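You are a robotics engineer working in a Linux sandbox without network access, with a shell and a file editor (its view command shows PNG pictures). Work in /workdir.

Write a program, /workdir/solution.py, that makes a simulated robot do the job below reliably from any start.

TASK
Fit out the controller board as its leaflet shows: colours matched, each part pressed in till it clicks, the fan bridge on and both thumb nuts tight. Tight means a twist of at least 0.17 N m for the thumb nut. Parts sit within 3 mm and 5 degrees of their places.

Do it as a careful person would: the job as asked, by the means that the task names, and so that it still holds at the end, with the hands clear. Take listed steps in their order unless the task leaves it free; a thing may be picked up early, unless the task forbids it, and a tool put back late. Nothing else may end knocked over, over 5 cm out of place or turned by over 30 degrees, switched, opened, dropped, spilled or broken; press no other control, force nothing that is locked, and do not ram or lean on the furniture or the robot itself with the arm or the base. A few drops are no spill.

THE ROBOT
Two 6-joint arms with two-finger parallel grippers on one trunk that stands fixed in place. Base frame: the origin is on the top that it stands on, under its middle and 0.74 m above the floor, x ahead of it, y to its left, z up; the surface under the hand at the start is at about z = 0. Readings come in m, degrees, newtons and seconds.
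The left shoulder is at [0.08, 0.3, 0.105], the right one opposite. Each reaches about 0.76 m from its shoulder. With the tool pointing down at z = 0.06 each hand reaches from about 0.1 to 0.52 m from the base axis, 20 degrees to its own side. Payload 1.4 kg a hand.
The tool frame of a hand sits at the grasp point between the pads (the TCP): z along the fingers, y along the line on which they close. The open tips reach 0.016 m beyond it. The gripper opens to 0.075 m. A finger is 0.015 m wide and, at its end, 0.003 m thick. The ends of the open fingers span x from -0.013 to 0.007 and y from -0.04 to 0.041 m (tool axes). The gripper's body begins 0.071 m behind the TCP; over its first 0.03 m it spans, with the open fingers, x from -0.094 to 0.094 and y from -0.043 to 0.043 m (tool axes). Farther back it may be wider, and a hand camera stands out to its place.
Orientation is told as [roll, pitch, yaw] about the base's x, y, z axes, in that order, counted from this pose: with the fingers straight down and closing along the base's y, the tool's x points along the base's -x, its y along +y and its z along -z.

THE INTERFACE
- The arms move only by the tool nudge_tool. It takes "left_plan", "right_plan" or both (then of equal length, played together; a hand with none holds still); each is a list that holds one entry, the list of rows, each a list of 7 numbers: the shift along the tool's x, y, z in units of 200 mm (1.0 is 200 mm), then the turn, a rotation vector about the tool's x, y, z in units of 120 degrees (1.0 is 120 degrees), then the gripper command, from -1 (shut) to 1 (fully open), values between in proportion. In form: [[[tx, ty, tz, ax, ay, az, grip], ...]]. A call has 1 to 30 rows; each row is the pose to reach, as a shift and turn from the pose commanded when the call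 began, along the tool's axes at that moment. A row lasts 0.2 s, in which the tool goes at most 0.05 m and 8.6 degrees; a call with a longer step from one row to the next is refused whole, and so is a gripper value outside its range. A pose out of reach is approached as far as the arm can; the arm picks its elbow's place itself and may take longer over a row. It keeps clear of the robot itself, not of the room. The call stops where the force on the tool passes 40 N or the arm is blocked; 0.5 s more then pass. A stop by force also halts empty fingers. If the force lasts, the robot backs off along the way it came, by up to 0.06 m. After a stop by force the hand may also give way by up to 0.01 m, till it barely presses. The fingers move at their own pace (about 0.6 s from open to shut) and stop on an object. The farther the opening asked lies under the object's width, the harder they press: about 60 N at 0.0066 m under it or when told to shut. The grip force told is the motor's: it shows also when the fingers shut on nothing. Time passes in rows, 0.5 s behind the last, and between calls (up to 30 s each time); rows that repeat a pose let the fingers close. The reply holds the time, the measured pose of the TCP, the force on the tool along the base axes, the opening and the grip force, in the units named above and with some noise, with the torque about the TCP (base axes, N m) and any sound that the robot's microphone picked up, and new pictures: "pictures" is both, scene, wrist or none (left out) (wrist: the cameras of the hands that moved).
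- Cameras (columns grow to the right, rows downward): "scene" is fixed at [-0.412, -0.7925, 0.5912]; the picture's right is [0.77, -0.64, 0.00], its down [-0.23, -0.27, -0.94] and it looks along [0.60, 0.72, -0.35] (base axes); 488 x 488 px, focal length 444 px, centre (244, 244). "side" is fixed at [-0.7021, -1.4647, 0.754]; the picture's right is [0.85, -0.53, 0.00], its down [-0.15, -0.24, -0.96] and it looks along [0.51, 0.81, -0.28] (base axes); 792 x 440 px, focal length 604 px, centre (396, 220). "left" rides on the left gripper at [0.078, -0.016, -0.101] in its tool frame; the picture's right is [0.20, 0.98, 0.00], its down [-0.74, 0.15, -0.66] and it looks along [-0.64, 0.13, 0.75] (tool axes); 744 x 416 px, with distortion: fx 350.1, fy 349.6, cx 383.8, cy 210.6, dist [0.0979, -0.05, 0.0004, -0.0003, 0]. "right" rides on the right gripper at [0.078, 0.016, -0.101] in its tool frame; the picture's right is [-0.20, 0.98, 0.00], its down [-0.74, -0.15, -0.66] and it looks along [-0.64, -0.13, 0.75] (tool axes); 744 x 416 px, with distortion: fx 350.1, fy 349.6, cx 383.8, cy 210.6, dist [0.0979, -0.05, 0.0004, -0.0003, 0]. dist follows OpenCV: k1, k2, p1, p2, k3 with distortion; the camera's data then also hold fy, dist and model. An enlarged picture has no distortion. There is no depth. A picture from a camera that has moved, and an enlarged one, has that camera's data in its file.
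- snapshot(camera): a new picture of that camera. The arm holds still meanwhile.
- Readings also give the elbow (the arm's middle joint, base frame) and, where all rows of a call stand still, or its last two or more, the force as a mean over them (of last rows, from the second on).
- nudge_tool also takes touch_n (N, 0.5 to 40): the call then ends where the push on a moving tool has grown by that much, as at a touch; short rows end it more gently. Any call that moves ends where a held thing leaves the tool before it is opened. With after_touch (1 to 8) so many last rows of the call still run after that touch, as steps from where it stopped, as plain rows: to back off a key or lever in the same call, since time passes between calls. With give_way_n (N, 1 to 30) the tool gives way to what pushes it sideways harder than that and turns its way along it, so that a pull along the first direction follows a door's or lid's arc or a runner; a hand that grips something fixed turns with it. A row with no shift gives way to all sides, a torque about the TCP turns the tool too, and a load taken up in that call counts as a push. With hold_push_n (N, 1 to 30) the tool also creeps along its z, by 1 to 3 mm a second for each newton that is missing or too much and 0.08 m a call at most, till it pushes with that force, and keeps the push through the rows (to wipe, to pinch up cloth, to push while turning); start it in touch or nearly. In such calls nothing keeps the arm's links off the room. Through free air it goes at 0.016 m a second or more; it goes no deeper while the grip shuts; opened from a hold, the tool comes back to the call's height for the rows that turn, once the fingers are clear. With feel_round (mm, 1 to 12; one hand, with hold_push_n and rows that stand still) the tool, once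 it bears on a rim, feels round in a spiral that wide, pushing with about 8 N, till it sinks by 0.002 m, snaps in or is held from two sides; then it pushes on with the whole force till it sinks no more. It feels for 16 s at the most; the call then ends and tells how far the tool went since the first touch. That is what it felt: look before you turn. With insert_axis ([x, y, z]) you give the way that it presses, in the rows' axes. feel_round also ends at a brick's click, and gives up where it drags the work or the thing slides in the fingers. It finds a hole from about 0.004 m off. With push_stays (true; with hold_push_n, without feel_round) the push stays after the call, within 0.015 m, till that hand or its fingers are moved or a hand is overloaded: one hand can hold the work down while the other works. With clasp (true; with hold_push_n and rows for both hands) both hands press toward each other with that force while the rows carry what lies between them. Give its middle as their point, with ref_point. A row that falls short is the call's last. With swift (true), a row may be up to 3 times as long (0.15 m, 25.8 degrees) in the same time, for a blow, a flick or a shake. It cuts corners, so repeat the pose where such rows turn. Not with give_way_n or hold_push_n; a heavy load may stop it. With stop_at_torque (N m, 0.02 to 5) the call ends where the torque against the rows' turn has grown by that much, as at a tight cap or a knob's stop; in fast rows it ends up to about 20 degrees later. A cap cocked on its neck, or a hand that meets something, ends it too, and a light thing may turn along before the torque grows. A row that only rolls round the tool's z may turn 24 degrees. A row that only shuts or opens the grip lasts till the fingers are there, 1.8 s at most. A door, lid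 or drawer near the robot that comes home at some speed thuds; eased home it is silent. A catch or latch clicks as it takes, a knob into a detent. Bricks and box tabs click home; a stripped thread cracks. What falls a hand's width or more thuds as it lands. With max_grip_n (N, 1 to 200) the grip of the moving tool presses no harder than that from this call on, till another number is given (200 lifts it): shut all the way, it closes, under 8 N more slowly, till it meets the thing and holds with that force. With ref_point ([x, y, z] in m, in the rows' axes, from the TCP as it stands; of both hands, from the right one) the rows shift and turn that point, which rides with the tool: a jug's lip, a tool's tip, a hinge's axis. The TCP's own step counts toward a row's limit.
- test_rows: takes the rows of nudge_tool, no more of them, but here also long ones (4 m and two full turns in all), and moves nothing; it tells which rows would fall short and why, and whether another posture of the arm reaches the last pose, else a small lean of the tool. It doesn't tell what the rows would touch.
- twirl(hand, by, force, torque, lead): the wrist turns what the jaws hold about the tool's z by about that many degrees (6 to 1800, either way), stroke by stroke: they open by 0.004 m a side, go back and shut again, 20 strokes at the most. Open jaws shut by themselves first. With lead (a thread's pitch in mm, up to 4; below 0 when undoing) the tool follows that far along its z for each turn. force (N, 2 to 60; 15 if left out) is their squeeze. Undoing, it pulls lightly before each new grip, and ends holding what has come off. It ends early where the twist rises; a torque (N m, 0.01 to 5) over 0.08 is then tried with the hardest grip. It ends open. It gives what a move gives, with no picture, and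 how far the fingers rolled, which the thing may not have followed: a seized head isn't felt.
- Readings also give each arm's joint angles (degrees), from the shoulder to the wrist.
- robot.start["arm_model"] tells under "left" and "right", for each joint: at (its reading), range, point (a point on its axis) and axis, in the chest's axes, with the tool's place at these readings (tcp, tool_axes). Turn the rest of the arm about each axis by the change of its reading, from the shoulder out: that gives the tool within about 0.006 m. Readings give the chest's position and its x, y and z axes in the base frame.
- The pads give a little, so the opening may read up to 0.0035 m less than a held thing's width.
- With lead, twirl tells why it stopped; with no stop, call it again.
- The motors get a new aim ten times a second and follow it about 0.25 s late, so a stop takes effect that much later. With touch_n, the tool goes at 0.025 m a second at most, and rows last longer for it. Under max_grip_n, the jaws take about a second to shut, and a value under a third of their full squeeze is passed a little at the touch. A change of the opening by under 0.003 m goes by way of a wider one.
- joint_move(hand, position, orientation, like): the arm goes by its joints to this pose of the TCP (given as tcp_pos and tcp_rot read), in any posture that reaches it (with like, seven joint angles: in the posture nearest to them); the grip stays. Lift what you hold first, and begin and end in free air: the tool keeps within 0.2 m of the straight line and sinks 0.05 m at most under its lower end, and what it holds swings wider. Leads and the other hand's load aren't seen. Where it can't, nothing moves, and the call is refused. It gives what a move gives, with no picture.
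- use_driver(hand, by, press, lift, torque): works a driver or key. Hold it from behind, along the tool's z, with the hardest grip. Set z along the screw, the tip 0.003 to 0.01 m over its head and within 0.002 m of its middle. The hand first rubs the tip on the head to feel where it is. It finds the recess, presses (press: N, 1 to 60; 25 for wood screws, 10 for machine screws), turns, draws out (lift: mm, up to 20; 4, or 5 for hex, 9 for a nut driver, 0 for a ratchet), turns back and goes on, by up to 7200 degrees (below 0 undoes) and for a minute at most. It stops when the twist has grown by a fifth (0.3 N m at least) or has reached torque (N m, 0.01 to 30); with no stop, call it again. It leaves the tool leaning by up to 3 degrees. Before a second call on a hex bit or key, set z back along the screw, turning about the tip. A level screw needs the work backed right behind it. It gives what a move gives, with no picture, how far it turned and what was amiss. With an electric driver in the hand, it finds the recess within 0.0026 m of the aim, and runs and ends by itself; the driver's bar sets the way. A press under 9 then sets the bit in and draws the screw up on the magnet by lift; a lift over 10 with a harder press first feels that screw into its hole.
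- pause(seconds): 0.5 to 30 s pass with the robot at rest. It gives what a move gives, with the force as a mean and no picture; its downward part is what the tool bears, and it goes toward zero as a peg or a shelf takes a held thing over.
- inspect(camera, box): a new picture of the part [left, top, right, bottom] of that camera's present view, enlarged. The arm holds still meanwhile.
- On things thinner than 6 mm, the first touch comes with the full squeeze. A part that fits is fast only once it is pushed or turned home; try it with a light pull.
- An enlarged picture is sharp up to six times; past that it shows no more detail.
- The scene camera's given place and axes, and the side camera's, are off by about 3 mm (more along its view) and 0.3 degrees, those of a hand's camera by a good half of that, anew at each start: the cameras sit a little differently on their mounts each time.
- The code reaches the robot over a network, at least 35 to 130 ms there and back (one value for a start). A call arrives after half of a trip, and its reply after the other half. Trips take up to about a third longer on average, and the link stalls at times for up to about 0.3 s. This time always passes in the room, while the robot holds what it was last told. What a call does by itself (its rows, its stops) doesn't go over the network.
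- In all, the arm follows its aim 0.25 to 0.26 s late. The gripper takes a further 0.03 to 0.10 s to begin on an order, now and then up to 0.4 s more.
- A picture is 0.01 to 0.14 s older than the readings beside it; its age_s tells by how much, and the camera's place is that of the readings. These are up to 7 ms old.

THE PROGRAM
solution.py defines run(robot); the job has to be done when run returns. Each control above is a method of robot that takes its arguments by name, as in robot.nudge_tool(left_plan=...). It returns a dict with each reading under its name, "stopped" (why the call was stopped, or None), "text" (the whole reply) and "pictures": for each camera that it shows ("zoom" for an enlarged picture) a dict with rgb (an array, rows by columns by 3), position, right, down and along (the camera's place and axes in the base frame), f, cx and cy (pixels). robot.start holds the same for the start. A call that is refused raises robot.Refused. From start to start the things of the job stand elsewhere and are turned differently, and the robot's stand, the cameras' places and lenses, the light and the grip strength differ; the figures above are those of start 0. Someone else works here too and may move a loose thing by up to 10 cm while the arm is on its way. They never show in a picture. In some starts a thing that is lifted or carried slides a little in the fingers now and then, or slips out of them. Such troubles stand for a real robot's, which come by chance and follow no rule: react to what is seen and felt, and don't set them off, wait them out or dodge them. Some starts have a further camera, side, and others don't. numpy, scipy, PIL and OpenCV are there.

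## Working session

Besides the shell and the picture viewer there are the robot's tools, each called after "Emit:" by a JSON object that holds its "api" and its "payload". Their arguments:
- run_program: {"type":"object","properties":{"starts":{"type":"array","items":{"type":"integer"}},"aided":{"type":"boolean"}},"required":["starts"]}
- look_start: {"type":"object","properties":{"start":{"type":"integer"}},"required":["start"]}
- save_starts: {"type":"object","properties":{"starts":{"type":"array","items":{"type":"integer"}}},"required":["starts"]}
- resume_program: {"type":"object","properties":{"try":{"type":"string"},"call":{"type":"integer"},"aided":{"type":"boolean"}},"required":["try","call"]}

Start 0 reads:
t: 0.0
left_tcp_pos: [0.3936, 0.2956, 0.1163]
left_tcp_rot: [-0.4, 1.8, 0.0]
left_ft_force: [0.6, -0.4, -0.5]
left_wrist_torque: [-0.01, 0.01, 0.02]
left_finger_gap: 0.0748
left_grip_force: 0.1
left_joint angles: [0.5, 25.4, 0.0, 75.8, 80.7, 89.6, 0.5]
left_elbow: [0.1927, 0.3001, 0.344]
right_tcp_pos: [0.3973, -0.2957, 0.1208]
right_tcp_rot: [0.4, 1.6, 0.1]
right_ft_force: [0.2, -0.3, 0.2]
right_wrist_torque: [-0.01, -0.02, 0.03]
right_finger_gap: 0.0752
right_grip_force: 0.0
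right_joint angles: [0.5, 26.2, 0.0, 73.5, 81.9, 89.6, 0.4]
right_elbow: [0.1978, -0.3017, 0.3424]
chest position: [0.0001, 0.0, 0.1051]
chest axes: [[1.0, 0.0, 0.0], [0.0, 1.0, 0.0], [0.0, 0.0, 1.0]]
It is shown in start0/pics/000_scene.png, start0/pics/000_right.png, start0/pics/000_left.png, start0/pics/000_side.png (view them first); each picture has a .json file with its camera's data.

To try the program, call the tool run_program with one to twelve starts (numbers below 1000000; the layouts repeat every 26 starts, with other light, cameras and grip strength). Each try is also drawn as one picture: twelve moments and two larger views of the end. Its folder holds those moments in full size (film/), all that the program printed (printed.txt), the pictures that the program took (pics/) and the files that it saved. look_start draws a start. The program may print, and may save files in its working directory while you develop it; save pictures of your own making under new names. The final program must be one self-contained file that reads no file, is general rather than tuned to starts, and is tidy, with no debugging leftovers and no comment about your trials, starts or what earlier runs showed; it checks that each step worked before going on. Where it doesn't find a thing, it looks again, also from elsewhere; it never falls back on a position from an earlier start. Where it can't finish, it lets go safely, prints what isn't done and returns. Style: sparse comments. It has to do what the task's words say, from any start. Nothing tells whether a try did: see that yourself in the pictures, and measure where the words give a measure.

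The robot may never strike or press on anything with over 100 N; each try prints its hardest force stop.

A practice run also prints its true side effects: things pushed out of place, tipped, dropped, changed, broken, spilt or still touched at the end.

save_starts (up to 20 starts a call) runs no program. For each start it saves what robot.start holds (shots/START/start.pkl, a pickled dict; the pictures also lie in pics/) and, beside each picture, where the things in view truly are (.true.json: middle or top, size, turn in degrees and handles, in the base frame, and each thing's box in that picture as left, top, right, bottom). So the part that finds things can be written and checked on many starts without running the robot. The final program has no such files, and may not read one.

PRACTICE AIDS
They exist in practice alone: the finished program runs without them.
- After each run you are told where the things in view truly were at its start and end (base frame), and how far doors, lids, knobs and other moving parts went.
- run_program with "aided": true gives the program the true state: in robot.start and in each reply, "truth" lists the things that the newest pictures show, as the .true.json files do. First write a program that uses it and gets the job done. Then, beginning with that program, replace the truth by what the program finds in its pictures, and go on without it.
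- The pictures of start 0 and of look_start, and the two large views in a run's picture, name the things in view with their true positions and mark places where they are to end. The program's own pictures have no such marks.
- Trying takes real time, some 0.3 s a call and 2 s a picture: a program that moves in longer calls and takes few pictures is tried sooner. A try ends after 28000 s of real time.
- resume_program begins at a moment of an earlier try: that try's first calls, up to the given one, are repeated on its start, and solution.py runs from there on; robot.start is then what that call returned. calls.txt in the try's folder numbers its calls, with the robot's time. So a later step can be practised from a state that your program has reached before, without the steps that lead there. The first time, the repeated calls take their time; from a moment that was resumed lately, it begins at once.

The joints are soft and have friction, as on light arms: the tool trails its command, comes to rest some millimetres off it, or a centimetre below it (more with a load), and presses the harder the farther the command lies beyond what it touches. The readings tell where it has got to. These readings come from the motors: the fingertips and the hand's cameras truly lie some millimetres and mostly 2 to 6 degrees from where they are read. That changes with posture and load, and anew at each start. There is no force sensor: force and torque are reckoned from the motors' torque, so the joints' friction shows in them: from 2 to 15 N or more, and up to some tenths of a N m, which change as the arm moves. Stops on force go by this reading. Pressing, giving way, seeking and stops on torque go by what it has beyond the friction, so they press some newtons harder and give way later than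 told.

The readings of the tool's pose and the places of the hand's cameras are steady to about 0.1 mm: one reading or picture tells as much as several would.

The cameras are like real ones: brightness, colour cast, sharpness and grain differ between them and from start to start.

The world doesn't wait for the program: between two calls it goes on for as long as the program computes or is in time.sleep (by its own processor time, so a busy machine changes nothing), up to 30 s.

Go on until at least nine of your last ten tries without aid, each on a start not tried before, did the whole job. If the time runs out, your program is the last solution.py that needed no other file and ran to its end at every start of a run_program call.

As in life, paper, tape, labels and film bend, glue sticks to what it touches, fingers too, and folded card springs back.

```bash
cd /workdir; ls -laR . | head -60; cat start0/pics/*.json | head -150; nproc; free -g; python3 -V
```

```text
.:
total 16
drwxr-xr-x  4 agent agent 4096 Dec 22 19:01 .
drwxr-xr-x 22 root  root  4096 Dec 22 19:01 ..
drwxr-xr-x  2 agent agent 4096 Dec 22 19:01 pics
drwxr-xr-x  3 agent agent 4096 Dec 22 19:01 start0

./pics:
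total 8
drwxr-xr-x 2 agent agent 4096 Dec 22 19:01 .
drwxr-xr-x 4 agent agent 4096 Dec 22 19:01 ..

./start0:
total 12
drwxr-xr-x 3 agent agent 4096 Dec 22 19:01 .
drwxr-xr-x 4 agent agent 4096 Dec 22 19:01 ..
drwxr-xr-x 2 agent agent 4096 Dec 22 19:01 pics

./start0/pics:
total 1560
drwxr-xr-x 2 agent agent   4096 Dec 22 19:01 .
drwxr-xr-x 3 agent agent   4096 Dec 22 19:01 ..
-rw-r--r-- 1 agent agent    272 Jan  1  1970 000_left.json
-rw-r--r-- 1 agent agent 369630 Jan  1  1970 000_left.png
-rw-r--r-- 1 agent agent    276 Jan  1  1970 000_right.json
-rw-r--r-- 1 agent agent 371270 Jan  1  1970 000_right.png
-rw-r--r-- 1 agent agent    194 Jan  1  1970 000_scene.json
-rw-r--r-- 1 agent agent 335112 Jan  1  1970 000_scene.png
-rw-r--r-- 1 agent agent    198 Jan  1  1970 000_side.json
-rw-r--r-- 1 agent agent 489378 Jan  1  1970 000_side.png
{"position": [0.32, 0.2802, 0.2201], "right": [-0.2039, 0.979, 0.0003], "down": [0.7582, 0.1577, 0.6327], "along": [0.6193, 0.1292, -0.7744], "f": 350.1, "cx": 383.8, "cy": 210.6, "fy": 349.6, "dist": [0.0979, -0.05, 0.0004, -0.0003, 0], "model": "radial", "age_s": 0.048}{"position": [0.3231, -0.2802, 0.2236], "right": [0.2006, 0.9797, 0.0015], "down": [0.7567, -0.156, 0.6349], "along": [0.6223, -0.1261, -0.7726], "f": 350.1, "cx": 383.8, "cy": 210.6, "fy": 349.6, "dist": [0.0979, -0.05, 0.0004, -0.0003, 0], "model": "radial", "age_s": 0.037}{"position": [-0.412, -0.7925, 0.5912], "right": [0.7692, -0.639, 0.0], "down": [-0.225, -0.2708, -0.936], "along": [0.5981, 0.72, -0.3521], "f": 443.5, "cx": 244.0, "cy": 244.0, "age_s": 0.052}{"position": [-0.7021, -1.4647, 0.754], "right": [0.8481, -0.5298, 0.0], "down": [-0.1486, -0.238, -0.9598], "along": [0.5085, 0.8141, -0.2806], "f": 604.4, "cx": 396.0, "cy": 220.0, "age_s": 0.045}2
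               total        used        free      shared  buff/cache   available
Mem:               3           0           3           0           0           3
Swap:              0           0           0
Python 3.13.15
```

View /workdir/start0/pics/000_scene.png

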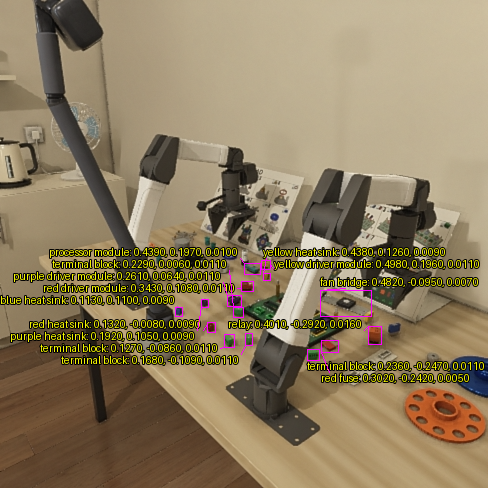

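View /workdir/start0/pics/000_right.png

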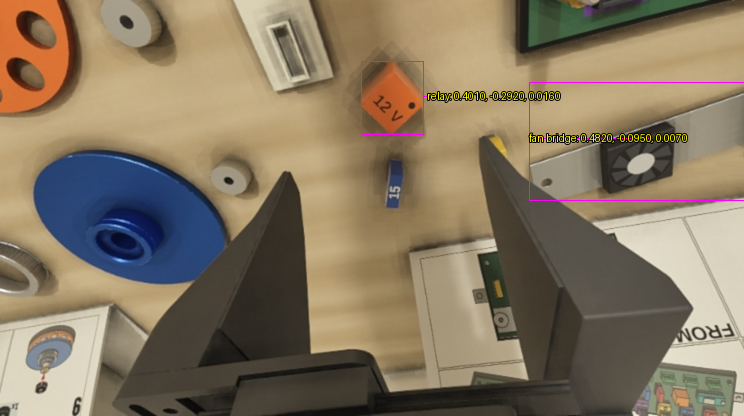

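View /workdir/start0/pics/000_left.png

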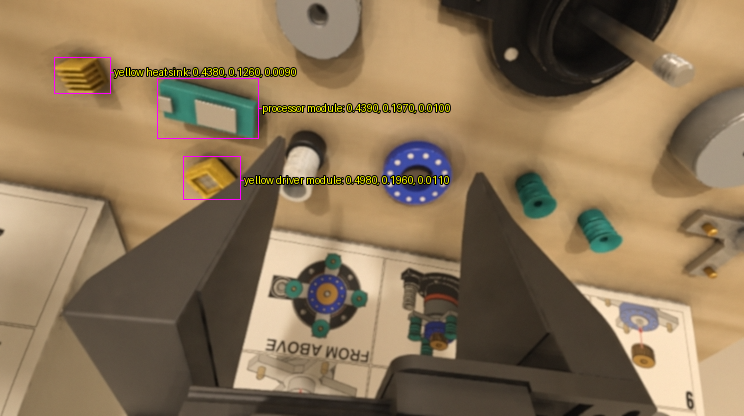

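View /workdir/start0/pics/000_side.png

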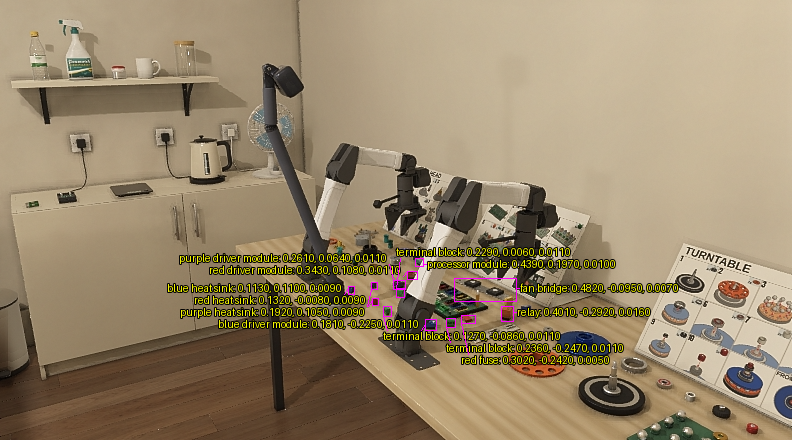

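Emit:
{"api": "save_starts", "payload": {"starts": [0,1,2,3,4,5,6,7,8,9,10,11,12,13,14,15,16,17,18,19]}}

```text
shots/0: start.pkl, pics/000_scene.true.json, pics/000_right.true.json, pics/000_left.true.json, pics/000_side.true.json
shots/1: start.pkl, pics/000_scene.true.json, pics/000_right.true.json, pics/000_left.true.json, pics/000_side.true.json
shots/2: start.pkl, pics/000_scene.true.json, pics/000_right.true.json, pics/000_left.true.json, pics/000_side.true.json
shots/3: start.pkl, pics/000_scene.true.json, pics/000_right.true.json, pics/000_left.true.json, pics/000_side.true.json
shots/4: start.pkl, pics/000_scene.true.json, pics/000_right.true.json, pics/000_left.true.json, pics/000_side.true.json
shots/5: start.pkl, pics/000_scene.true.json, pics/000_right.true.json, pics/000_left.true.json, pics/000_side.true.json
shots/6: start.pkl, pics/000_scene.true.json, pics/000_right.true.json, pics/000_left.true.json, pics/000_side.true.json
shots/7: start.pkl, pics/000_scene.true.json, pics/000_right.true.json, pics/000_left.true.json, pics/000_side.true.json
shots/8: start.pkl, pics/000_scene.true.json, pics/000_right.true.json, pics/000_left.true.json, pics/000_side.true.json
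shots/9: start.pkl, pics/000_scene.true.json, pics/000_right.true.json, pics/000_left.true.json, pics/000_side.true.json
shots/10: start.pkl, pics/000_scene.true.json, pics/000_right.true.json, pics/000_left.true.json, pics/000_side.true.json
shots/11: start.pkl, pics/000_scene.true.json, pics/000_right.true.json, pics/000_left.true.json, pics/000_side.true.json
shots/12: start.pkl, pics/000_scene.true.json, pics/000_right.true.json, pics/000_left.true.json, pics/000_side.true.json
shots/13: start.pkl, pics/000_scene.true.json, pics/000_right.true.json, pics/000_left.true.json, pics/000_side.true.json
shots/14: start.pkl, pics/000_scene.true.json, pics/000_right.true.json, pics/000_left.true.json, pics/000_side.true.json
shots/15: start.pkl, pics/000_scene.true.json, pics/000_right.true.json, pics/000_left.true.json, pics/000_side.true.json
shots/16: start.pkl, pics/000_scene.true.json, pics/000_right.true.json, pics/000_left.true.json, pics/000_side.true.json
shots/17: start.pkl, pics/000_scene.true.json, pics/000_right.true.json, pics/000_left.true.json, pics/000_side.true.json
shots/18: start.pkl, pics/000_scene.true.json, pics/000_right.true.json, pics/000_left.true.json, pics/000_side.true.json
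shots/19: start.pkl, pics/000_scene.true.json, pics/000_right.true.json, pics/000_left.true.json, pics/000_side.true.json
```

Emit:
{"api": "look_start", "payload": {"start": 1}}

```text
t: 0.0
left_tcp_pos: [0.3975, 0.2958, 0.1096]
left_tcp_rot: [-0.3, 0.8, 0.2]
left_ft_force: [0.0, 0.1, -0.6]
left_wrist_torque: [0.01, -0.02, 0.03]
left_finger_gap: 0.0751
left_grip_force: 0.2
left_joint angles: [0.5, 25.2, 0.0, 77.3, 78.3, 89.7, 0.6]
left_elbow: [0.1907, 0.3007, 0.343]
right_tcp_pos: [0.398, -0.2953, 0.1201]
right_tcp_rot: [0.4, 1.5, -0.1]
right_ft_force: [-1.1, 0.1, -0.1]
right_wrist_torque: [0.0, 0.01, -0.02]
right_finger_gap: 0.0751
right_grip_force: 0.0
right_joint angles: [0.5, 26.2, 0.0, 73.6, 81.7, 89.5, 0.6]
right_elbow: [0.1972, -0.2973, 0.3411]
chest position: [0.0, 0.0, 0.105]
chest axes: [[1.0, 0.0, 0.0], [0.0, 1.0, 0.0], [0.0, 0.0, 1.0]]
pictures: runs/002_start1/pics/000_scene.png, runs/002_start1/pics/000_right.png, runs/002_start1/pics/000_left.png, runs/002_start1/pics/000_side.png
```

```bash
cd /workdir; ls shots/0 shots/0/pics; for c in scene right left side; do echo $c; python3 -c "
import json
d=json.load(open('shots/0/pics/000_$c.true.json'))
print(type(d))
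for t in (d if isinstance(d,list) else d.items()): print(t)
"; done; python3 -c "
import pickle
d=pickle.load(open('shots/0/start.pkl','rb'))
for k,v in d.items():
    if k!='pictures': print(k, v)
for k,v in d['pictures'].items(): print(k, {a:b for a,b in v.items() if a!='rgb'})
"; pip list 2>/dev/null
```

```text
shots/0:
pics
start.pkl

shots/0/pics:
000_left.json
000_left.png
000_left.true.json
000_right.json
000_right.png
000_right.true.json
000_scene.json
000_scene.png
000_scene.true.json
000_side.json
000_side.png
000_side.true.json
scene
<class 'dict'>
('time_s', 0.0)
('things', [{'name': 'fan bridge', 'centre': [0.482, -0.095, 0.007], 'size': [0.222, 0.04, 0.014], 'yaw': -80.0, 'tilt': 0, 'foot_top_z': [0.0, 0.014], 'box': [320, 290, 371, 316]}, {'name': 'red driver module', 'centre': [0.343, 0.108, 0.011], 'size': [0.023, 0.033, 0.022], 'yaw': 56.0, 'tilt': 0, 'foot_top_z': [0.0, 0.022], 'box': [241, 281, 253, 291]}, {'name': 'red heat sink', 'centre': [0.132, -0.008, 0.009], 'size': [0.014, 0.014, 0.017], 'yaw': 78.0, 'tilt': 0, 'foot_top_z': [0.0, 0.017], 'box': [207, 322, 215, 332]}, {'name': 'blue driver module', 'centre': [0.181, -0.225, 0.011], 'size': [0.023, 0.033, 0.022], 'yaw': 56.0, 'tilt': 0, 'foot_top_z': [0.0, 0.022]}, {'name': 'blue heat sink', 'centre': [0.113, 0.11, 0.009], 'size': [0.014, 0.014, 0.017], 'yaw': -151.0, 'tilt': 0, 'foot_top_z': [0.0, 0.017], 'box': [175, 307, 182, 316]}, {'name': 'yellow driver module', 'centre': [0.498, 0.196, 0.011], 'size': [0.023, 0.033, 0.022], 'yaw': 128.0, 'tilt': 0, 'foot_top_z': [0.0, 0.022], 'box': [261, 260, 270, 269]}, {'name': 'yellow heat sink', 'centre': [0.438, 0.126, 0.009], 'size': [0.014, 0.014, 0.017], 'yaw': 13.0, 'tilt': 0, 'foot_top_z': [0.0, 0.017], 'box': [263, 273, 270, 280]}, {'name':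 'purple driver module', 'centre': [0.261, 0.064, 0.011], 'size': [0.023, 0.033, 0.022], 'yaw': 99.0, 'tilt': 0, 'foot_top_z': [0.0, 0.022], 'box': [227, 295, 241, 306]}, {'name': 'purple heat sink', 'centre': [0.192, 0.105, 0.009], 'size': [0.014, 0.014, 0.017], 'yaw': 91.0, 'tilt': 0, 'foot_top_z': [0.0, 0.017], 'box': [201, 299, 208, 307]}, {'name': 'terminal block', 'centre': [0.127, -0.086, 0.011], 'size': [0.023, 0.014, 0.021], 'yaw': -100.0, 'tilt': 0, 'foot_top_z': [0.0, 0.021], 'box': [224, 334, 234, 347]}, {'name': 'terminal block', 'centre': [0.229, 0.006, 0.011], 'size': [0.023, 0.014, 0.021], 'yaw': 126.0, 'tilt': 0, 'foot_top_z': [0.0, 0.021], 'box': [233, 307, 243, 317]}, {'name': 'terminal block', 'centre': [0.168, -0.109, 0.011], 'size': [0.023, 0.014, 0.021], 'yaw': -132.0, 'tilt': 0, 'foot_top_z': [0.0, 0.021], 'box': [245, 333, 252, 345]}, {'name': 'terminal block', 'centre': [0.236, -0.247, 0.011], 'size': [0.023, 0.014, 0.021], 'yaw': -32.0, 'tilt': 0, 'foot_top_z': [0.0, 0.021], 'box': [307, 349, 319, 360]}, {'name': 'processor module', 'centre': [0.439, 0.197, 0.01], 'size': [0.052, 0.022, 0.02], 'yaw': 89.0, 'tilt': 0, 'foot_top_z': [0.0, 0.02], 'box': [244, 263, 260, 274]}, {'name': 'relay', 'centre': [0.401, -0.292, 0.016], 'size': [0.026, 0.026, 0.032], 'yaw': 31.0, 'tilt': 0, 'foot_top_z': [0.0, 0.032], 'box': [368, 326, 381, 344]}, {'name': 'red fuse', 'centre': [0.302, -0.242, 0.005], 'size': [0.009, 0.029, 0.029], 'yaw': 179.0, 'tilt': 93, 'foot_top_z': [0.0, 0.011], 'box': [321, 340, 338, 352]}])
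right
<class 'dict'>
('time_s', 0.0)
('things', [{'name': 'fan bridge', 'centre': [0.482, -0.095, 0.007], 'size': [0.222, 0.04, 0.014], 'yaw': -80.0, 'tilt': 0, 'foot_top_z': [0.0, 0.014], 'box': [529, 82, 773, 200]}, {'name': 'red driver module', 'centre': [0.343, 0.108, 0.011], 'size': [0.023, 0.033, 0.022], 'yaw': 56.0, 'tilt': 0, 'foot_top_z': [0.0, 0.022]}, {'name': 'red heat sink', 'centre': [0.132, -0.008, 0.009], 'size': [0.014, 0.014, 0.017], 'yaw': 78.0, 'tilt': 0, 'foot_top_z': [0.0, 0.017]}, {'name': 'blue driver module', 'centre': [0.181, -0.225, 0.011], 'size': [0.023, 0.033, 0.022], 'yaw': 56.0, 'tilt': 0, 'foot_top_z': [0.0, 0.022]}, {'name': 'blue heat sink', 'centre': [0.113, 0.11, 0.009], 'size': [0.014, 0.014, 0.017], 'yaw': -151.0, 'tilt': 0, 'foot_top_z': [0.0, 0.017]}, {'name': 'yellow driver module', 'centre': [0.498, 0.196, 0.011], 'size': [0.023, 0.033, 0.022], 'yaw': 128.0, 'tilt': 0, 'foot_top_z': [0.0, 0.022]}, {'name': 'yellow heat sink', 'centre': [0.438, 0.126, 0.009], 'size': [0.014, 0.014, 0.017], 'yaw': 13.0, 'tilt': 0, 'foot_top_z': [0.0, 0.017]}, {'name': 'purple driver module', 'centre': [0.261, 0.064, 0.011], 'size': [0.023, 0.033, 0.022], 'yaw': 99.0, 'tilt': 0, 'foot_top_z': [0.0, 0.022]}, {'name': 'purple heat sink', 'centre': [0.192, 0.105, 0.009], 'size': [0.014, 0.014, 0.017], 'yaw': 91.0, 'tilt': 0, 'foot_top_z': [0.0, 0.017]}, {'name': 'terminal block', 'centre': [0.127, -0.086, 0.011], 'size': [0.023, 0.014, 0.021], 'yaw': -100.0, 'tilt': 0, 'foot_top_z': [0.0, 0.021]}, {'name': 'terminal block', 'centre': [0.229, 0.006, 0.011], 'size': [0.023, 0.014, 0.021], 'yaw': 126.0, 'tilt': 0, 'foot_top_z': [0.0, 0.021]}, {'name': 'terminal block', 'centre': [0.168, -0.109, 0.011], 'size': [0.023, 0.014, 0.021], 'yaw': -132.0, 'tilt':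 0, 'foot_top_z': [0.0, 0.021]}, {'name': 'terminal block', 'centre': [0.236, -0.247, 0.011], 'size': [0.023, 0.014, 0.021], 'yaw': -32.0, 'tilt': 0, 'foot_top_z': [0.0, 0.021]}, {'name': 'processor module', 'centre': [0.439, 0.197, 0.01], 'size': [0.052, 0.022, 0.02], 'yaw': 89.0, 'tilt': 0, 'foot_top_z': [0.0, 0.02]}, {'name': 'relay', 'centre': [0.401, -0.292, 0.016], 'size': [0.026, 0.026, 0.032], 'yaw': 31.0, 'tilt': 0, 'foot_top_z': [0.0, 0.032], 'box': [361, 61, 423, 134]}, {'name': 'red fuse', 'centre': [0.302, -0.242, 0.005], 'size': [0.009, 0.029, 0.029], 'yaw': 179.0, 'tilt': 93, 'foot_top_z': [0.0, 0.011]}])
left
<class 'dict'>
('time_s', 0.0)
('things', [{'name': 'fan bridge', 'centre': [0.482, -0.095, 0.007], 'size': [0.222, 0.04, 0.014], 'yaw': -80.0, 'tilt': 0, 'foot_top_z': [0.0, 0.014]}, {'name': 'red driver module', 'centre': [0.343, 0.108, 0.011], 'size': [0.023, 0.033, 0.022], 'yaw': 56.0, 'tilt': 0, 'foot_top_z': [0.0, 0.022]}, {'name': 'red heat sink', 'centre': [0.132, -0.008, 0.009], 'size': [0.014, 0.014, 0.017], 'yaw': 78.0, 'tilt': 0, 'foot_top_z': [0.0, 0.017]}, {'name': 'blue driver module', 'centre': [0.181, -0.225, 0.011], 'size': [0.023, 0.033, 0.022], 'yaw': 56.0, 'tilt': 0, 'foot_top_z': [0.0, 0.022]}, {'name': 'blue heat sink', 'centre': [0.113, 0.11, 0.009], 'size': [0.014, 0.014, 0.017], 'yaw': -151.0, 'tilt': 0, 'foot_top_z': [0.0, 0.017]}, {'name': 'yellow driver module', 'centre': [0.498, 0.196, 0.011], 'size': [0.023, 0.033, 0.022], 'yaw': 128.0, 'tilt': 0, 'foot_top_z': [0.0, 0.022], 'box': [183, 156, 240, 199]}, {'name': 'yellow heat sink', 'centre': [0.438, 0.126, 0.009], 'size': [0.014, 0.014, 0.017], 'yaw': 13.0, 'tilt': 0, 'foot_top_z': [0.0, 0.017], 'box': [54, 57, 110, 93]}, {'name': 'purple driver module', 'centre': [0.261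, 0.064, 0.011], 'size': [0.023, 0.033, 0.022], 'yaw': 99.0, 'tilt': 0, 'foot_top_z': [0.0, 0.022]}, {'name': 'purple heat sink', 'centre': [0.192, 0.105, 0.009], 'size': [0.014, 0.014, 0.017], 'yaw': 91.0, 'tilt': 0, 'foot_top_z': [0.0, 0.017]}, {'name': 'terminal block', 'centre': [0.127, -0.086, 0.011], 'size': [0.023, 0.014, 0.021], 'yaw': -100.0, 'tilt': 0, 'foot_top_z': [0.0, 0.021]}, {'name': 'terminal block', 'centre': [0.229, 0.006, 0.011], 'size': [0.023, 0.014, 0.021], 'yaw': 126.0, 'tilt': 0, 'foot_top_z': [0.0, 0.021]}, {'name': 'terminal block', 'centre': [0.168, -0.109, 0.011], 'size': [0.023, 0.014, 0.021], 'yaw': -132.0, 'tilt': 0, 'foot_top_z': [0.0, 0.021]}, {'name': 'terminal block', 'centre': [0.236, -0.247, 0.011], 'size': [0.023, 0.014, 0.021], 'yaw': -32.0, 'tilt': 0, 'foot_top_z': [0.0, 0.021]}, {'name': 'processor module', 'centre': [0.439, 0.197, 0.01], 'size': [0.052, 0.022, 0.02], 'yaw': 89.0, 'tilt': 0, 'foot_top_z': [0.0, 0.02], 'box': [157, 78, 258, 138]}, {'name': 'relay', 'centre': [0.401, -0.292, 0.016], 'size': [0.026, 0.026, 0.032], 'yaw': 31.0, 'tilt': 0, 'foot_top_z': [0.0, 0.032]}, {'name': 'red fuse', 'centre': [0.302, -0.242, 0.005], 'size': [0.009, 0.029, 0.029], 'yaw': 179.0, 'tilt': 93, 'foot_top_z': [0.0, 0.011]}])
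side
<class 'dict'>
('time_s', 0.0)
('things', [{'name': 'fan bridge', 'centre': [0.482, -0.095, 0.007], 'size': [0.222, 0.04, 0.014], 'yaw': -80.0, 'tilt': 0, 'foot_top_z': [0.0, 0.014], 'box': [454, 278, 516, 301]}, {'name': 'red driver module', 'centre': [0.343, 0.108, 0.011], 'size': [0.023, 0.033, 0.022], 'yaw': 56.0, 'tilt': 0, 'foot_top_z': [0.0, 0.022], 'box': [407, 271, 417, 279]}, {'name': 'red heat sink', 'centre': [0.132, -0.008, 0.009], 'size': [0.014, 0.014, 0.017], 'yaw': 78.0, 'tilt': 0, 'foot_top_z': [0.0, 0.017], 'box': [372, 298, 378, 305]}, {'name': 'blue driver module', 'centre': [0.181, -0.225, 0.011], 'size': [0.023, 0.033, 0.022], 'yaw': 56.0, 'tilt': 0, 'foot_top_z': [0.0, 0.022], 'box': [425, 319, 436, 330]}, {'name': 'blue heat sink', 'centre': [0.113, 0.11, 0.009], 'size': [0.014, 0.014, 0.017], 'yaw': -151.0, 'tilt': 0, 'foot_top_z': [0.0, 0.017], 'box': [348, 286, 354, 294]}, {'name': 'yellow driver module', 'centre': [0.498, 0.196, 0.011], 'size': [0.023, 0.033, 0.022], 'yaw': 128.0, 'tilt': 0, 'foot_top_z': [0.0, 0.022]}, {'name': 'yellow heat sink', 'centre': [0.438, 0.126, 0.009], 'size': [0.014, 0.014, 0.017], 'yaw': 13.0, 'tilt': 0, 'foot_top_z': [0.0, 0.017]}, {'name': 'purple driver module', 'centre': [0.261, 0.064, 0.011], 'size': [0.023, 0.033, 0.022], 'yaw': 99.0, 'tilt': 0, 'foot_top_z': [0.0, 0.022], 'box': [393, 280, 405, 289]}, {'name': 'purple heat sink', 'centre': [0.192, 0.105, 0.009], 'size': [0.014, 0.014, 0.017], 'yaw': 91.0, 'tilt': 0, 'foot_top_z': [0.0, 0.017], 'box': [371, 282, 377, 289]}, {'name': 'terminal block', 'centre': [0.127, -0.086, 0.011], 'size': [0.023, 0.014, 0.021], 'yaw': -100.0, 'tilt': 0, 'foot_top_z': [0.0, 0.021], 'box': [383, 306, 391, 316]}, {'name': 'terminal block', 'centre': [0.229, 0.006, 0.011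], 'size': [0.023, 0.014, 0.021], 'yaw': 126.0, 'tilt': 0, 'foot_top_z': [0.0, 0.021], 'box': [396, 288, 404, 297]}, {'name': 'terminal block', 'centre': [0.168, -0.109, 0.011], 'size': [0.023, 0.014, 0.021], 'yaw': -132.0, 'tilt': 0, 'foot_top_z': [0.0, 0.021]}, {'name': 'terminal block', 'centre': [0.236, -0.247, 0.011], 'size': [0.023, 0.014, 0.021], 'yaw': -32.0, 'tilt': 0, 'foot_top_z': [0.0, 0.021], 'box': [446, 318, 455, 327]}, {'name': 'processor module', 'centre': [0.439, 0.197, 0.01], 'size': [0.052, 0.022, 0.02], 'yaw': 89.0, 'tilt': 0, 'foot_top_z': [0.0, 0.02], 'box': [415, 258, 423, 266]}, {'name': 'relay', 'centre': [0.401, -0.292, 0.016], 'size': [0.026, 0.026, 0.032], 'yaw': 31.0, 'tilt': 0, 'foot_top_z': [0.0, 0.032], 'box': [501, 306, 513, 321]}, {'name': 'red fuse', 'centre': [0.302, -0.242, 0.005], 'size': [0.009, 0.029, 0.029], 'yaw': 179.0, 'tilt': 93, 'foot_top_z': [0.0, 0.011], 'box': [461, 315, 475, 323]}])
stopped None
text t: 0.0
left_tcp_pos: [0.3936, 0.2956, 0.1163]
left_tcp_rot: [-0.4, 1.8, 0.0]
left_ft_force: [0.6, -0.4, -0.5]
left_wrist_torque: [-0.01, 0.01, 0.02]
left_finger_gap: 0.0748
left_grip_force: 0.1
left_joint angles: [0.5, 25.4, 0.0, 75.8, 80.7, 89.6, 0.5]
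left_elbow: [0.1927, 0.3001, 0.344]
right_tcp_pos: [0.3973, -0.2957, 0.1208]
right_tcp_rot: [0.4, 1.6, 0.1]
right_ft_force: [0.2, -0.3, 0.2]
right_wrist_torque: [-0.01, -0.02, 0.03]
right_finger_gap: 0.0752
right_grip_force: 0.0
right_joint angles: [0.5, 26.2, 0.0, 73.5, 81.9, 89.6, 0.4]
right_elbow: [0.1978, -0.3017, 0.3424]
chest position: [0.0001, 0.0, 0.1051]
chest axes: [[1.0, 0.0, 0.0], [0.0, 1.0, 0.0], [0.0, 0.0, 1.0]]
t 0.0
left_tcp_pos [0.3936, 0.2956, 0.1163]
left_tcp_rot [-0.4, 1.8, 0.0]
left_ft_force [0.6, -0.4, -0.5]
left_wrist_torque [-0.01, 0.01, 0.02]
left_finger_gap 0.0748
left_grip_force 0.1
left_joint angles [0.5, 25.4, 0.0, 75.8, 80.7, 89.6, 0.5]
left_elbow [0.1927, 0.3001, 0.344]
right_tcp_pos [0.3973, -0.2957, 0.1208]
right_tcp_rot [0.4, 1.6, 0.1]
right_ft_force [0.2, -0.3, 0.2]
right_wrist_torque [-0.01, -0.02, 0.03]
right_finger_gap 0.0752
right_grip_force 0.0
right_joint angles [0.5, 26.2, 0.0, 73.5, 81.9, 89.6, 0.4]
right_elbow [0.1978, -0.3017, 0.3424]
chest position [0.0001, 0.0, 0.1051]
chest axes [[1.0, 0.0, 0.0], [0.0, 1.0, 0.0], [0.0, 0.0, 1.0]]
arm_model {'left': {'at': [0.49, 25.36, 0.0, 75.76, 80.67, 89.61, 0.52], 'range': [[-148.0, 173.0], [-88.0, 118.0], [0.0, 0.0], [2.0, 175.0], [-88.0, 88.0], [2.0, 178.0], [-118.0, 118.0]], 'point': [[0.06, 0.3, -0.0409], [0.08, 0.2998, 0.0], [0.08, 0.2998, 0.0], [0.193, 0.2988, 0.2386], [0.445, 0.2967, 0.2502], [0.4822, 0.2964, 0.175], [0.4416, 0.2965, 0.141]], 'axis': [[0.0, 0.0, -1.0], [0.0085, 1.0, 0.0], [0.0, 0.0, 0.0], [0.0085, 1.0, 0.0], [0.0085, 1.0, 0.0], [0.9995, -0.0085, -0.0312], [0.0313, 0.0066, 0.9995]], 'slides': [False, False, False, False, False, False, False], 'tcp': [0.3935, 0.2956, 0.0114], 'tool_axes': [[-0.9995, -0.0006, 0.0313], [-0.0008, 1.0, -0.0065], [-0.0313, -0.0066, -0.9995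]]}, 'right': {'at': [0.48, 26.2, 0.0, 73.53, 81.88, 89.59, 0.36], 'range': [[-148.0, 173.0], [-88.0, 118.0], [0.0, 0.0], [2.0, 175.0], [-88.0, 88.0], [2.0, 178.0], [-118.0, 118.0]], 'point': [[0.06, -0.3, -0.0409], [0.08, -0.2998, 0.0], [0.08, -0.2998, 0.0], [0.1966, -0.2988, 0.2369], [0.4482, -0.2967, 0.2546], [0.4856, -0.2964, 0.1796], [0.4451, -0.2965, 0.1454]], 'axis': [[0.0, 0.0, 1.0], [-0.0084, 1.0, 0.0], [0.0, 0.0, 0.0], [-0.0084, 1.0, 0.0], [-0.0084, 1.0, 0.0], [-0.9996, -0.0084, 0.0282], [-0.0282, 0.007, -0.9996]], 'slides': [False, False, False, False, False, False, False], 'tcp': [0.3974, -0.2957, 0.0157], 'tool_axes': [[-0.9996, -0.0021, 0.0282], [-0.0019, 1.0, 0.007], [-0.0282, 0.007, -0.9996]]}}
scene {'position': array([-0.412 , -0.7925,  0.5912]), 'right': array([ 0.7692, -0.639 ,  0.    ]), 'down': array([-0.225 , -0.2708, -0.936 ]), 'along': array([ 0.5981,  0.72  , -0.3521]), 'f': 443.5, 'cx': 244.0, 'cy': 244.0, 'age_s': 0.052}
right {'position': array([ 0.3231, -0.2802,  0.2236]), 'right': array([0.2006, 0.9797, 0.0015]), 'down': array([ 0.7567, -0.156 ,  0.6349]), 'along': array([ 0.6223, -0.1261, -0.7726]), 'f': 350.1, 'cx': 383.8, 'cy': 210.6, 'fy': 349.6, 'dist': array([ 0.0979, -0.05  ,  0.0004, -0.0003,  0.    ]), 'model': 'radial', 'age_s': 0.037}
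left {'position': array([0.32  , 0.2802, 0.2201]), 'right': array([-2.039e-01,  9.790e-01,  3.000e-04]), 'down': array([0.7582, 0.1577, 0.6327]), 'along': array([ 0.6193,  0.1292, -0.7744]), 'f': 350.1, 'cx': 383.8, 'cy': 210.6, 'fy': 349.6, 'dist': array([ 0.0979, -0.05  ,  0.0004, -0.0003,  0.    ]), 'model': 'radial', 'age_s': 0.048}
side {'position': array([-0.7021, -1.4647,  0.754 ]), 'right': array([ 0.8481, -0.5298,  0.    ]), 'down': array([-0.1486, -0.238 , -0.9598]), 'along': array([ 0.5085,  0.8141, -0.2806]), 'f': 604.4, 'cx': 396.0, 'cy': 220.0, 'age_s': 0.045}
```

View /workdir/runs/002_start1/pics/000_scene.png

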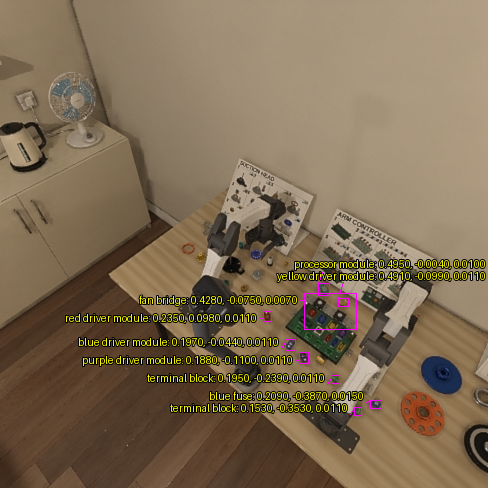

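Emit:
{"api": "save_starts", "payload": {"starts": [20,21,22,23,24,25,26,27]}}

```text
shots/20: start.pkl, pics/000_scene.true.json, pics/000_right.true.json, pics/000_left.true.json, pics/000_side.true.json
shots/21: start.pkl, pics/000_scene.true.json, pics/000_right.true.json, pics/000_left.true.json, pics/000_side.true.json
shots/22: start.pkl, pics/000_scene.true.json, pics/000_right.true.json, pics/000_left.true.json, pics/000_side.true.json
shots/23: start.pkl, pics/000_scene.true.json, pics/000_right.true.json, pics/000_left.true.json, pics/000_side.true.json
shots/24: start.pkl, pics/000_scene.true.json, pics/000_right.true.json, pics/000_left.true.json, pics/000_side.true.json
shots/25: start.pkl, pics/000_scene.true.json, pics/000_right.true.json, pics/000_left.true.json, pics/000_side.true.json
shots/26: start.pkl, pics/000_scene.true.json, pics/000_right.true.json, pics/000_left.true.json, pics/000_side.true.json
shots/27: start.pkl, pics/000_scene.true.json, pics/000_right.true.json, pics/000_left.true.json, pics/000_side.true.json
```

```bash
cd /workdir; mkdir -p v; python3 -c "
import cv2
a=cv2.imread('shots/12/pics/000_scene.png')
b=cv2.imread('shots/22/pics/000_scene.png')
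import numpy as np
cv2.imwrite('v/a.png',cv2.resize(np.hstack([a,b]),None,fx=2,fy=2,interpolation=cv2.INTER_CUBIC))
"
```

```text
(no output)
```

View /workdir/v/a.png

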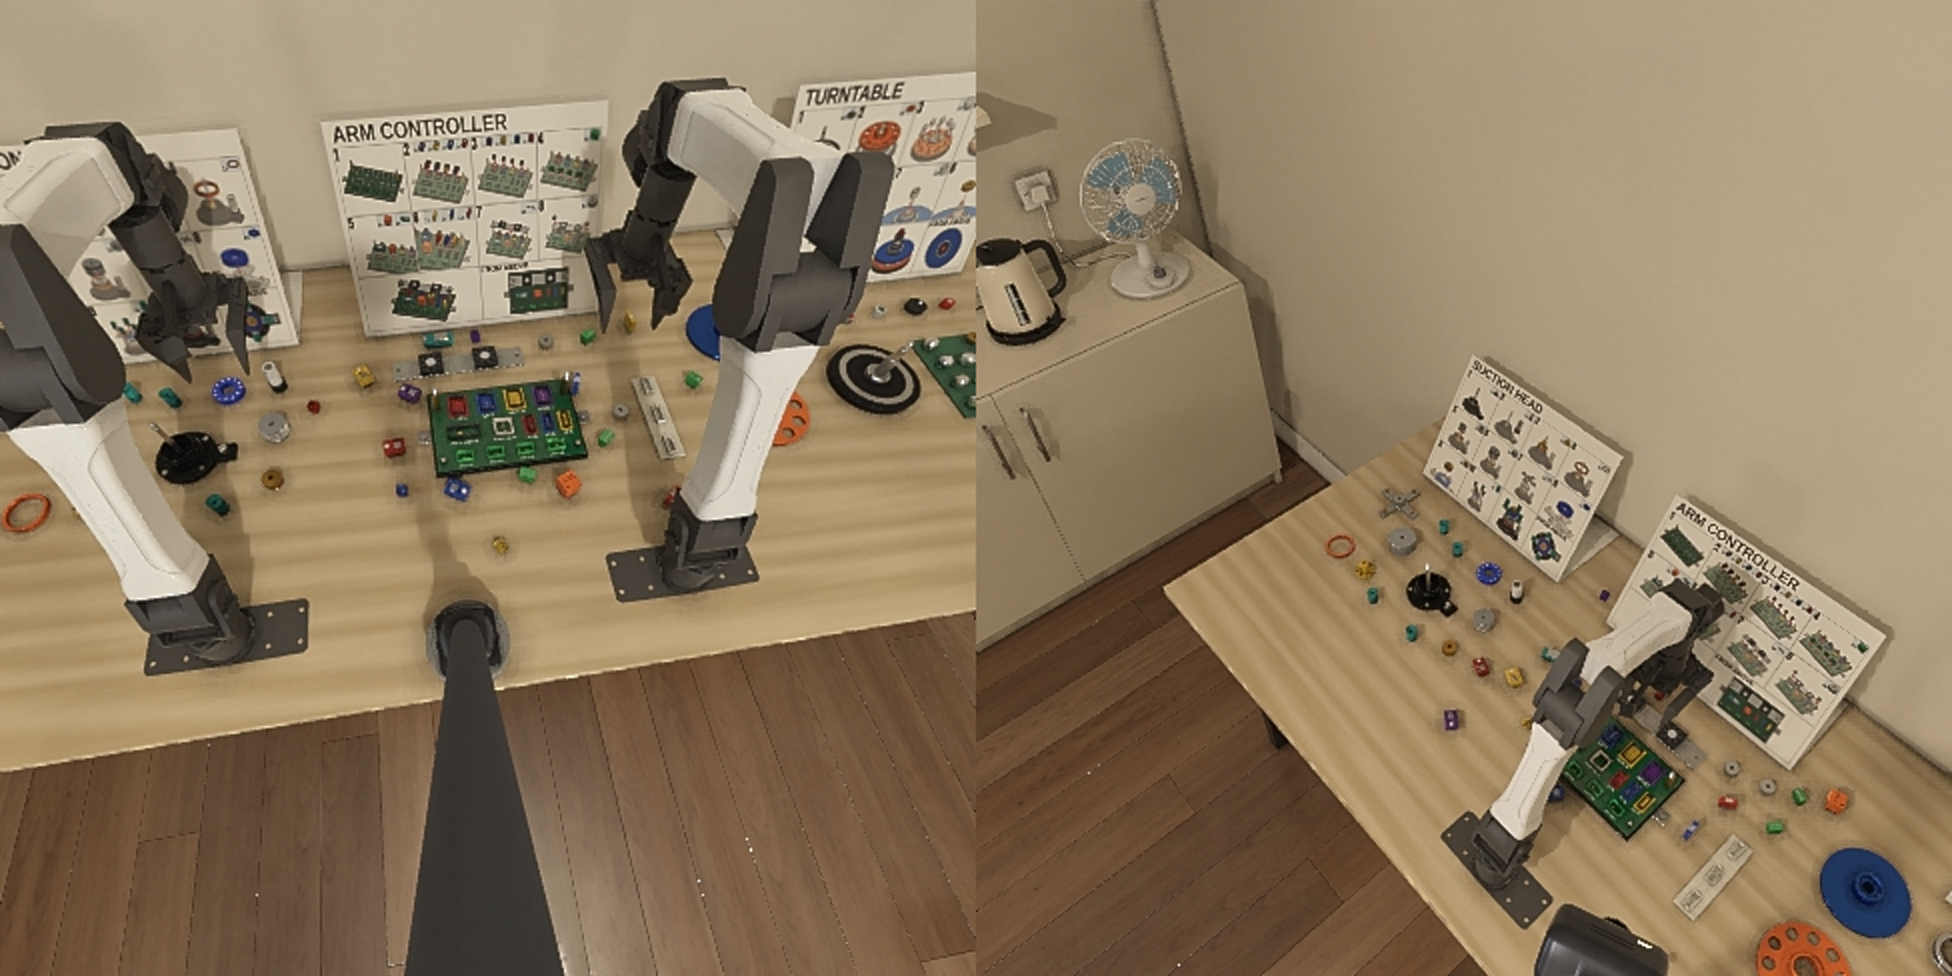

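```bash
cd /workdir; cat > solution.py <<'EOF'
import numpy as np, os, sys, time
from scipy.spatial.transform import Rotation as Rot
R0=np.diag([-1.,1,-1])
def rpy(r): return Rot.from_euler('xyz',r,degrees=True).as_matrix()@R0
def run(robot):
    print(os.getcwd(), os.listdir('.'), os.cpu_count(), sys.version)
    print(os.path.exists('/workdir/shots'))
    print([a for a in dir(robot) if not a.startswith('_')])
    print(robot.start.get('truth'))
    cmd={h:(np.array([0.4,s*0.3,0.125]),R0.copy()) for h,s in (('left',1),('right',-1))}
    def go(h,p,r,g=1,pic='none'):
        p0,Ra=cmd[h]; R=rpy(r); p=np.array(p,float)
        d=Ra.T@(p-p0); w=Rot.from_matrix(Ra.T@R).as_rotvec(degrees=True)
        n=int(max(1,np.ceil(np.linalg.norm(d)/0.04),np.ceil(np.linalg.norm(w)/8)))
        rows=[list(d*k/n/0.2)+list(w*k/n/120)+[g] for k in range(1,n+1)]
        rows+=[rows[-1]]
        t=time.time()
        o=robot.nudge_tool(**{h+'_plan':[rows]},pictures=pic)
        cmd[h]=(p,R)
        print('go',h,p,r,'->',o[h+'_tcp_pos'],o[h+'_tcp_rot'],o[h+'_joint angles'],o[h+'_ft_force'],o['stopped'],time.time()-t)
        return o
    o=go('right',[0.38,-0.12,0.2],[0,-55,0],pic='wrist')
    print(o['text'])
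    t=time.time()
    o=robot.inspect(camera='right',box=[130,0,630,416]); print(time.time()-t,o['text'],{k:(v['rgb'].shape,{a:b for a,b in v.items() if a!='rgb'}) for k,v in o['pictures'].items()})
    for b in ([200,0,400,150],[350,0,550,150],[200,120,400,270],[350,120,550,270]):
        robot.inspect(camera='right',box=b)
    o=go('right',[0.30,-0.10,0.13],[0,0,0],pic='wrist')
    o=robot.inspect(camera='right',box=[200,0,600,260])
    o=go('right',[0.27,-0.10,0.10],[0,15,0],pic='wrist')
    o=robot.inspect(camera='right',box=[200,0,600,260])
EOF
```

```text
(no output)
```

Emit:
{"api": "run_program", "payload": {"starts": [0], "aided": true}}

```text
start 0: the program ran to its end; ended at 7 s after 10 calls; force stops 0; side effects: none; picture: runs/004_start0/film.png
truly, at the start (base frame, m): fan bridge middle [0.482, -0.095, 0.007], turned -80.0 degrees; red driver module middle [0.343, 0.108, 0.011], turned 56.0 degrees; red heat sink middle [0.132, -0.008, 0.009], turned 78.0 degrees; blue driver module middle [0.181, -0.225, 0.011], turned 56.0 degrees; blue heat sink middle [0.113, 0.11, 0.009], turned -151.0 degrees; yellow driver module middle [0.498, 0.196, 0.011], turned 128.0 degrees; yellow heat sink middle [0.438, 0.126, 0.009], turned 13.0 degrees; purple driver module middle [0.261, 0.064, 0.011], turned 99.0 degrees; purple heat sink middle [0.192, 0.105, 0.009], turned 91.0 degrees; terminal block middle [0.127, -0.086, 0.011], turned -100.0 degrees; terminal block middle [0.229, 0.006, 0.011], turned 126.0 degrees; terminal block middle [0.168, -0.109, 0.011], turned -132.0 degrees; terminal block middle [0.236, -0.247, 0.011], turned -32.0 degrees; processor module middle [0.439, 0.197, 0.01], turned 89.0 degrees; relay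 middle [0.401, -0.292, 0.016], turned 31.0 degrees; red fuse middle [0.302, -0.242, 0.005], turned 179.0 degrees
truly, at the end (base frame, m): fan bridge middle [0.482, -0.095, 0.007], turned -80.0 degrees; red driver module middle [0.343, 0.108, 0.011], turned 56.0 degrees; red heat sink middle [0.132, -0.008, 0.009], turned 78.0 degrees; blue driver module middle [0.181, -0.225, 0.011], turned 56.0 degrees; blue heat sink middle [0.113, 0.11, 0.009], turned -151.0 degrees; yellow driver module middle [0.498, 0.196, 0.011], turned 128.0 degrees; yellow heat sink middle [0.438, 0.126, 0.009], turned 13.0 degrees; purple driver module middle [0.261, 0.064, 0.011], turned 99.0 degrees; purple heat sink middle [0.192, 0.105, 0.009], turned 91.0 degrees; terminal block middle [0.127, -0.086, 0.011], turned -100.0 degrees; terminal block middle [0.229, 0.006, 0.011], turned 126.0 degrees; terminal block middle [0.168, -0.109, 0.011], turned -132.0 degrees; terminal block middle [0.236, -0.247, 0.011], turned -32.0 degrees; processor module middle [0.439, 0.197, 0.01], turned 89.0 degrees; relay middle [0.401, -0.292, 0.016], turned 31.0 degrees; red fuse middle [0.302, -0.242, 0.005], turned 179.0 degrees
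yaw': -100.0, 'tilt': 0, 'foot_top_z': [0.0, 0.021]}, {'name': 'terminal block', 'centre': [0.229, 0.006, 0.011], 'size': [0.023, 0.014, 0.021], 'yaw': 126.0, 'tilt': 0, 'foot_top_z': [0.0, 0.021]}, {'name': 'terminal block', 'centre': [0.168, -0.109, 0.011], 'size': [0.023, 0.014, 0.021], 'yaw': -132.0, 'tilt': 0, 'foot_top_z': [0.0, 0.021]}, {'name': 'terminal block', 'centre': [0.236, -0.247, 0.011], 'size': [0.023, 0.014, 0.021], 'yaw': -32.0, 'tilt': 0, 'foot_top_z': [0.0, 0.021]}, {'name': 'processor module', 'centre': [0.439, 0.197, 0.01], 'size': [0.052, 0.022, 0.02], 'yaw': 89.0, 'tilt': 0, 'foot_top_z': [0.0, 0.02]}, {'name': 'relay', 'centre': [0.401, -0.292, 0.016], 'size': [0.026, 0.026, 0.032], 'yaw': 31.0, 'tilt': 0, 'foot_top_z': [0.0, 0.032]}, {'name': 'red fuse', 'centre': [0.302, -0.242, 0.005], 'size': [0.009, 0.029, 0.029], 'yaw': 179.0, 'tilt': 93, 'foot_top_z': [0.0, 0.011]}]
go right [ 0.38 -0.12  0.2 ] [0, -55, 0] -> [0.3778, -0.1177, 0.1972] [0.1, -52.7, 0.3] [40.6, -9.8, 0.0, 109.0, 35.6, 120.9, 27.1] [0.5, -1.8, -0.7] None 1.4671134948730469
t: 2.2
left_tcp_pos: [0.3936, 0.2954, 0.1164]
left_tcp_rot: [-0.4, 1.8, 0.0]
left_ft_force: [0.3, -0.5, 0.2]
left_wrist_torque: [-0.02, -0.02, -0.01]
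left_finger_gap: 0.0748
left_grip_force: 0.0
left_joint angles: [0.5, 25.4, 0.0, 75.8, 80.7, 89.6, 0.5]
left_elbow: [0.1927, 0.3001, 0.344]
right_tcp_pos: [0.3778, -0.1177, 0.1972]
right_tcp_rot: [0.1, -52.7, 0.3]
right_ft_force: [0.5, -1.8, -0.7]
right_wrist_torque: [0.03, 0.01, 0.09]
right_finger_gap: 0.0752
right_grip_force: 0.0
right_joint angles: [40.6, -9.8, 0.0, 109.0, 35.6, 120.9, 27.1]
right_elbow: [0.0404, -0.3171, 0.3649]
right joints allow a turn about the tool's z of: [90.0, -150.0]
chest position: [0.0001, 0.0, 0.1051]
chest axes: [[1.0, 0.0, 0.0], [0.0, 1.0, 0.0], [0.0, 0.0, 1.0]]
0.5497589111328125 1.03 times; it has an f, cx and cy of its own {'zoom': ((417, 744, 3), {'position': array([ 0.2509, -0.1022,  0.1959]), 'right': array([0.118 , 0.9798, 0.1612]), 'down': array([-0.0767, -0.1529,  0.9852]), 'along': array([ 0.99  , -0.1287,  0.0571]), 'f': 359.9, 'cx': 375.3, 'cy': 211.0, 'age_s': 0.042})}
go right [ 0.3  -0.1   0.13] [0, 0, 0] -> [0.2938, -0.0976, 0.1307] [0.2, 1.5, 0.0] [35.6, 16.8, 0.0, 84.2, 80.0, 89.0, 35.5] [0.1, 0.4, -0.3] None 1.35707426071167
go right [ 0.27 -0.1   0.1 ] [0, 15, 0] -> [0.2661, -0.0953, 0.102] [0.5, 15.8, 0.2] [34.7, 22.9, 0.0, 86.8, 83.1, 80.7, 33.6] [-1.9, -1.2, -0.3] None 1.0090668201446533
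```

```bash
cd /workdir; ls -R runs/004_start0 | head -60; head -c 900 runs/004_start0/printed.txt; echo; cat runs/004_start0/calls.txt | cut -c1-200
```

```text
runs/004_start0:
calls.txt
film
film.png
pics
printed.txt
solution.py

runs/004_start0/film:
00_0s.png
01_0s.png
02_0s.png
03_5s.png
04_5s.png
05_5s.png
06_5s.png
07_5s.png
08_5s.png
09_7s.png
10_7s.png
11_7s.png

runs/004_start0/pics:
000_left.json
000_left.png
000_right.json
000_right.png
000_scene.json
000_scene.png
000_side.json
000_side.png
001_right.json
001_right.png
002_zoom.json
002_zoom.png
003_zoom.json
003_zoom.png
004_zoom.json
004_zoom.png
005_zoom.json
005_zoom.png
006_zoom.json
006_zoom.png
007_right.json
007_right.png
009_zoom.json
009_zoom.png
010_right.json
010_right.png
011_zoom.json
011_zoom.png
/workdir/runs/004_start0 ['.link', 'solution.py', 'printed.txt', 'pics'] 2 3.13.15 (main, Aug  5 2026, 12:25:43) [GCC 15.3.0]
True
['Refused', 'start']
[{'name': 'fan bridge', 'centre': [0.482, -0.095, 0.007], 'size': [0.222, 0.04, 0.014], 'yaw': -80.0, 'tilt': 0, 'foot_top_z': [0.0, 0.014]}, {'name': 'red driver module', 'centre': [0.343, 0.108, 0.011], 'size': [0.023, 0.033, 0.022], 'yaw': 56.0, 'tilt': 0, 'foot_top_z': [0.0, 0.022]}, {'name': 'red heat sink', 'centre': [0.132, -0.008, 0.009], 'size': [0.014, 0.014, 0.017], 'yaw': 78.0, 'tilt': 0, 'foot_top_z': [0.0, 0.017]}, {'name': 'blue driver module', 'centre': [0.181, -0.225, 0.011], 'size': [0.023, 0.033, 0.022], 'yaw': 56.0, 'tilt': 0, 'foot_top_z': [0.0, 0.022]}, {'name': 'blue heat sink', 'centre': [0.113, 0.11, 0.009], 'size': [0.014, 0.014, 0.017], 'yaw': -151.0, 'tilt': 0, 'foot_top_z': [0.0, 0.017]}, {'name': 'yellow driv
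1 2.2 s nudge_tool
2 2.4 s inspect
3 2.5 s inspect
4 2.6 s inspect
5 2.8 s inspect
6 2.9 s inspect
7 5.2 s nudge_tool
8 5.3 s inspect
9 6.5 s nudge_tool
10 6.7 s inspect
```

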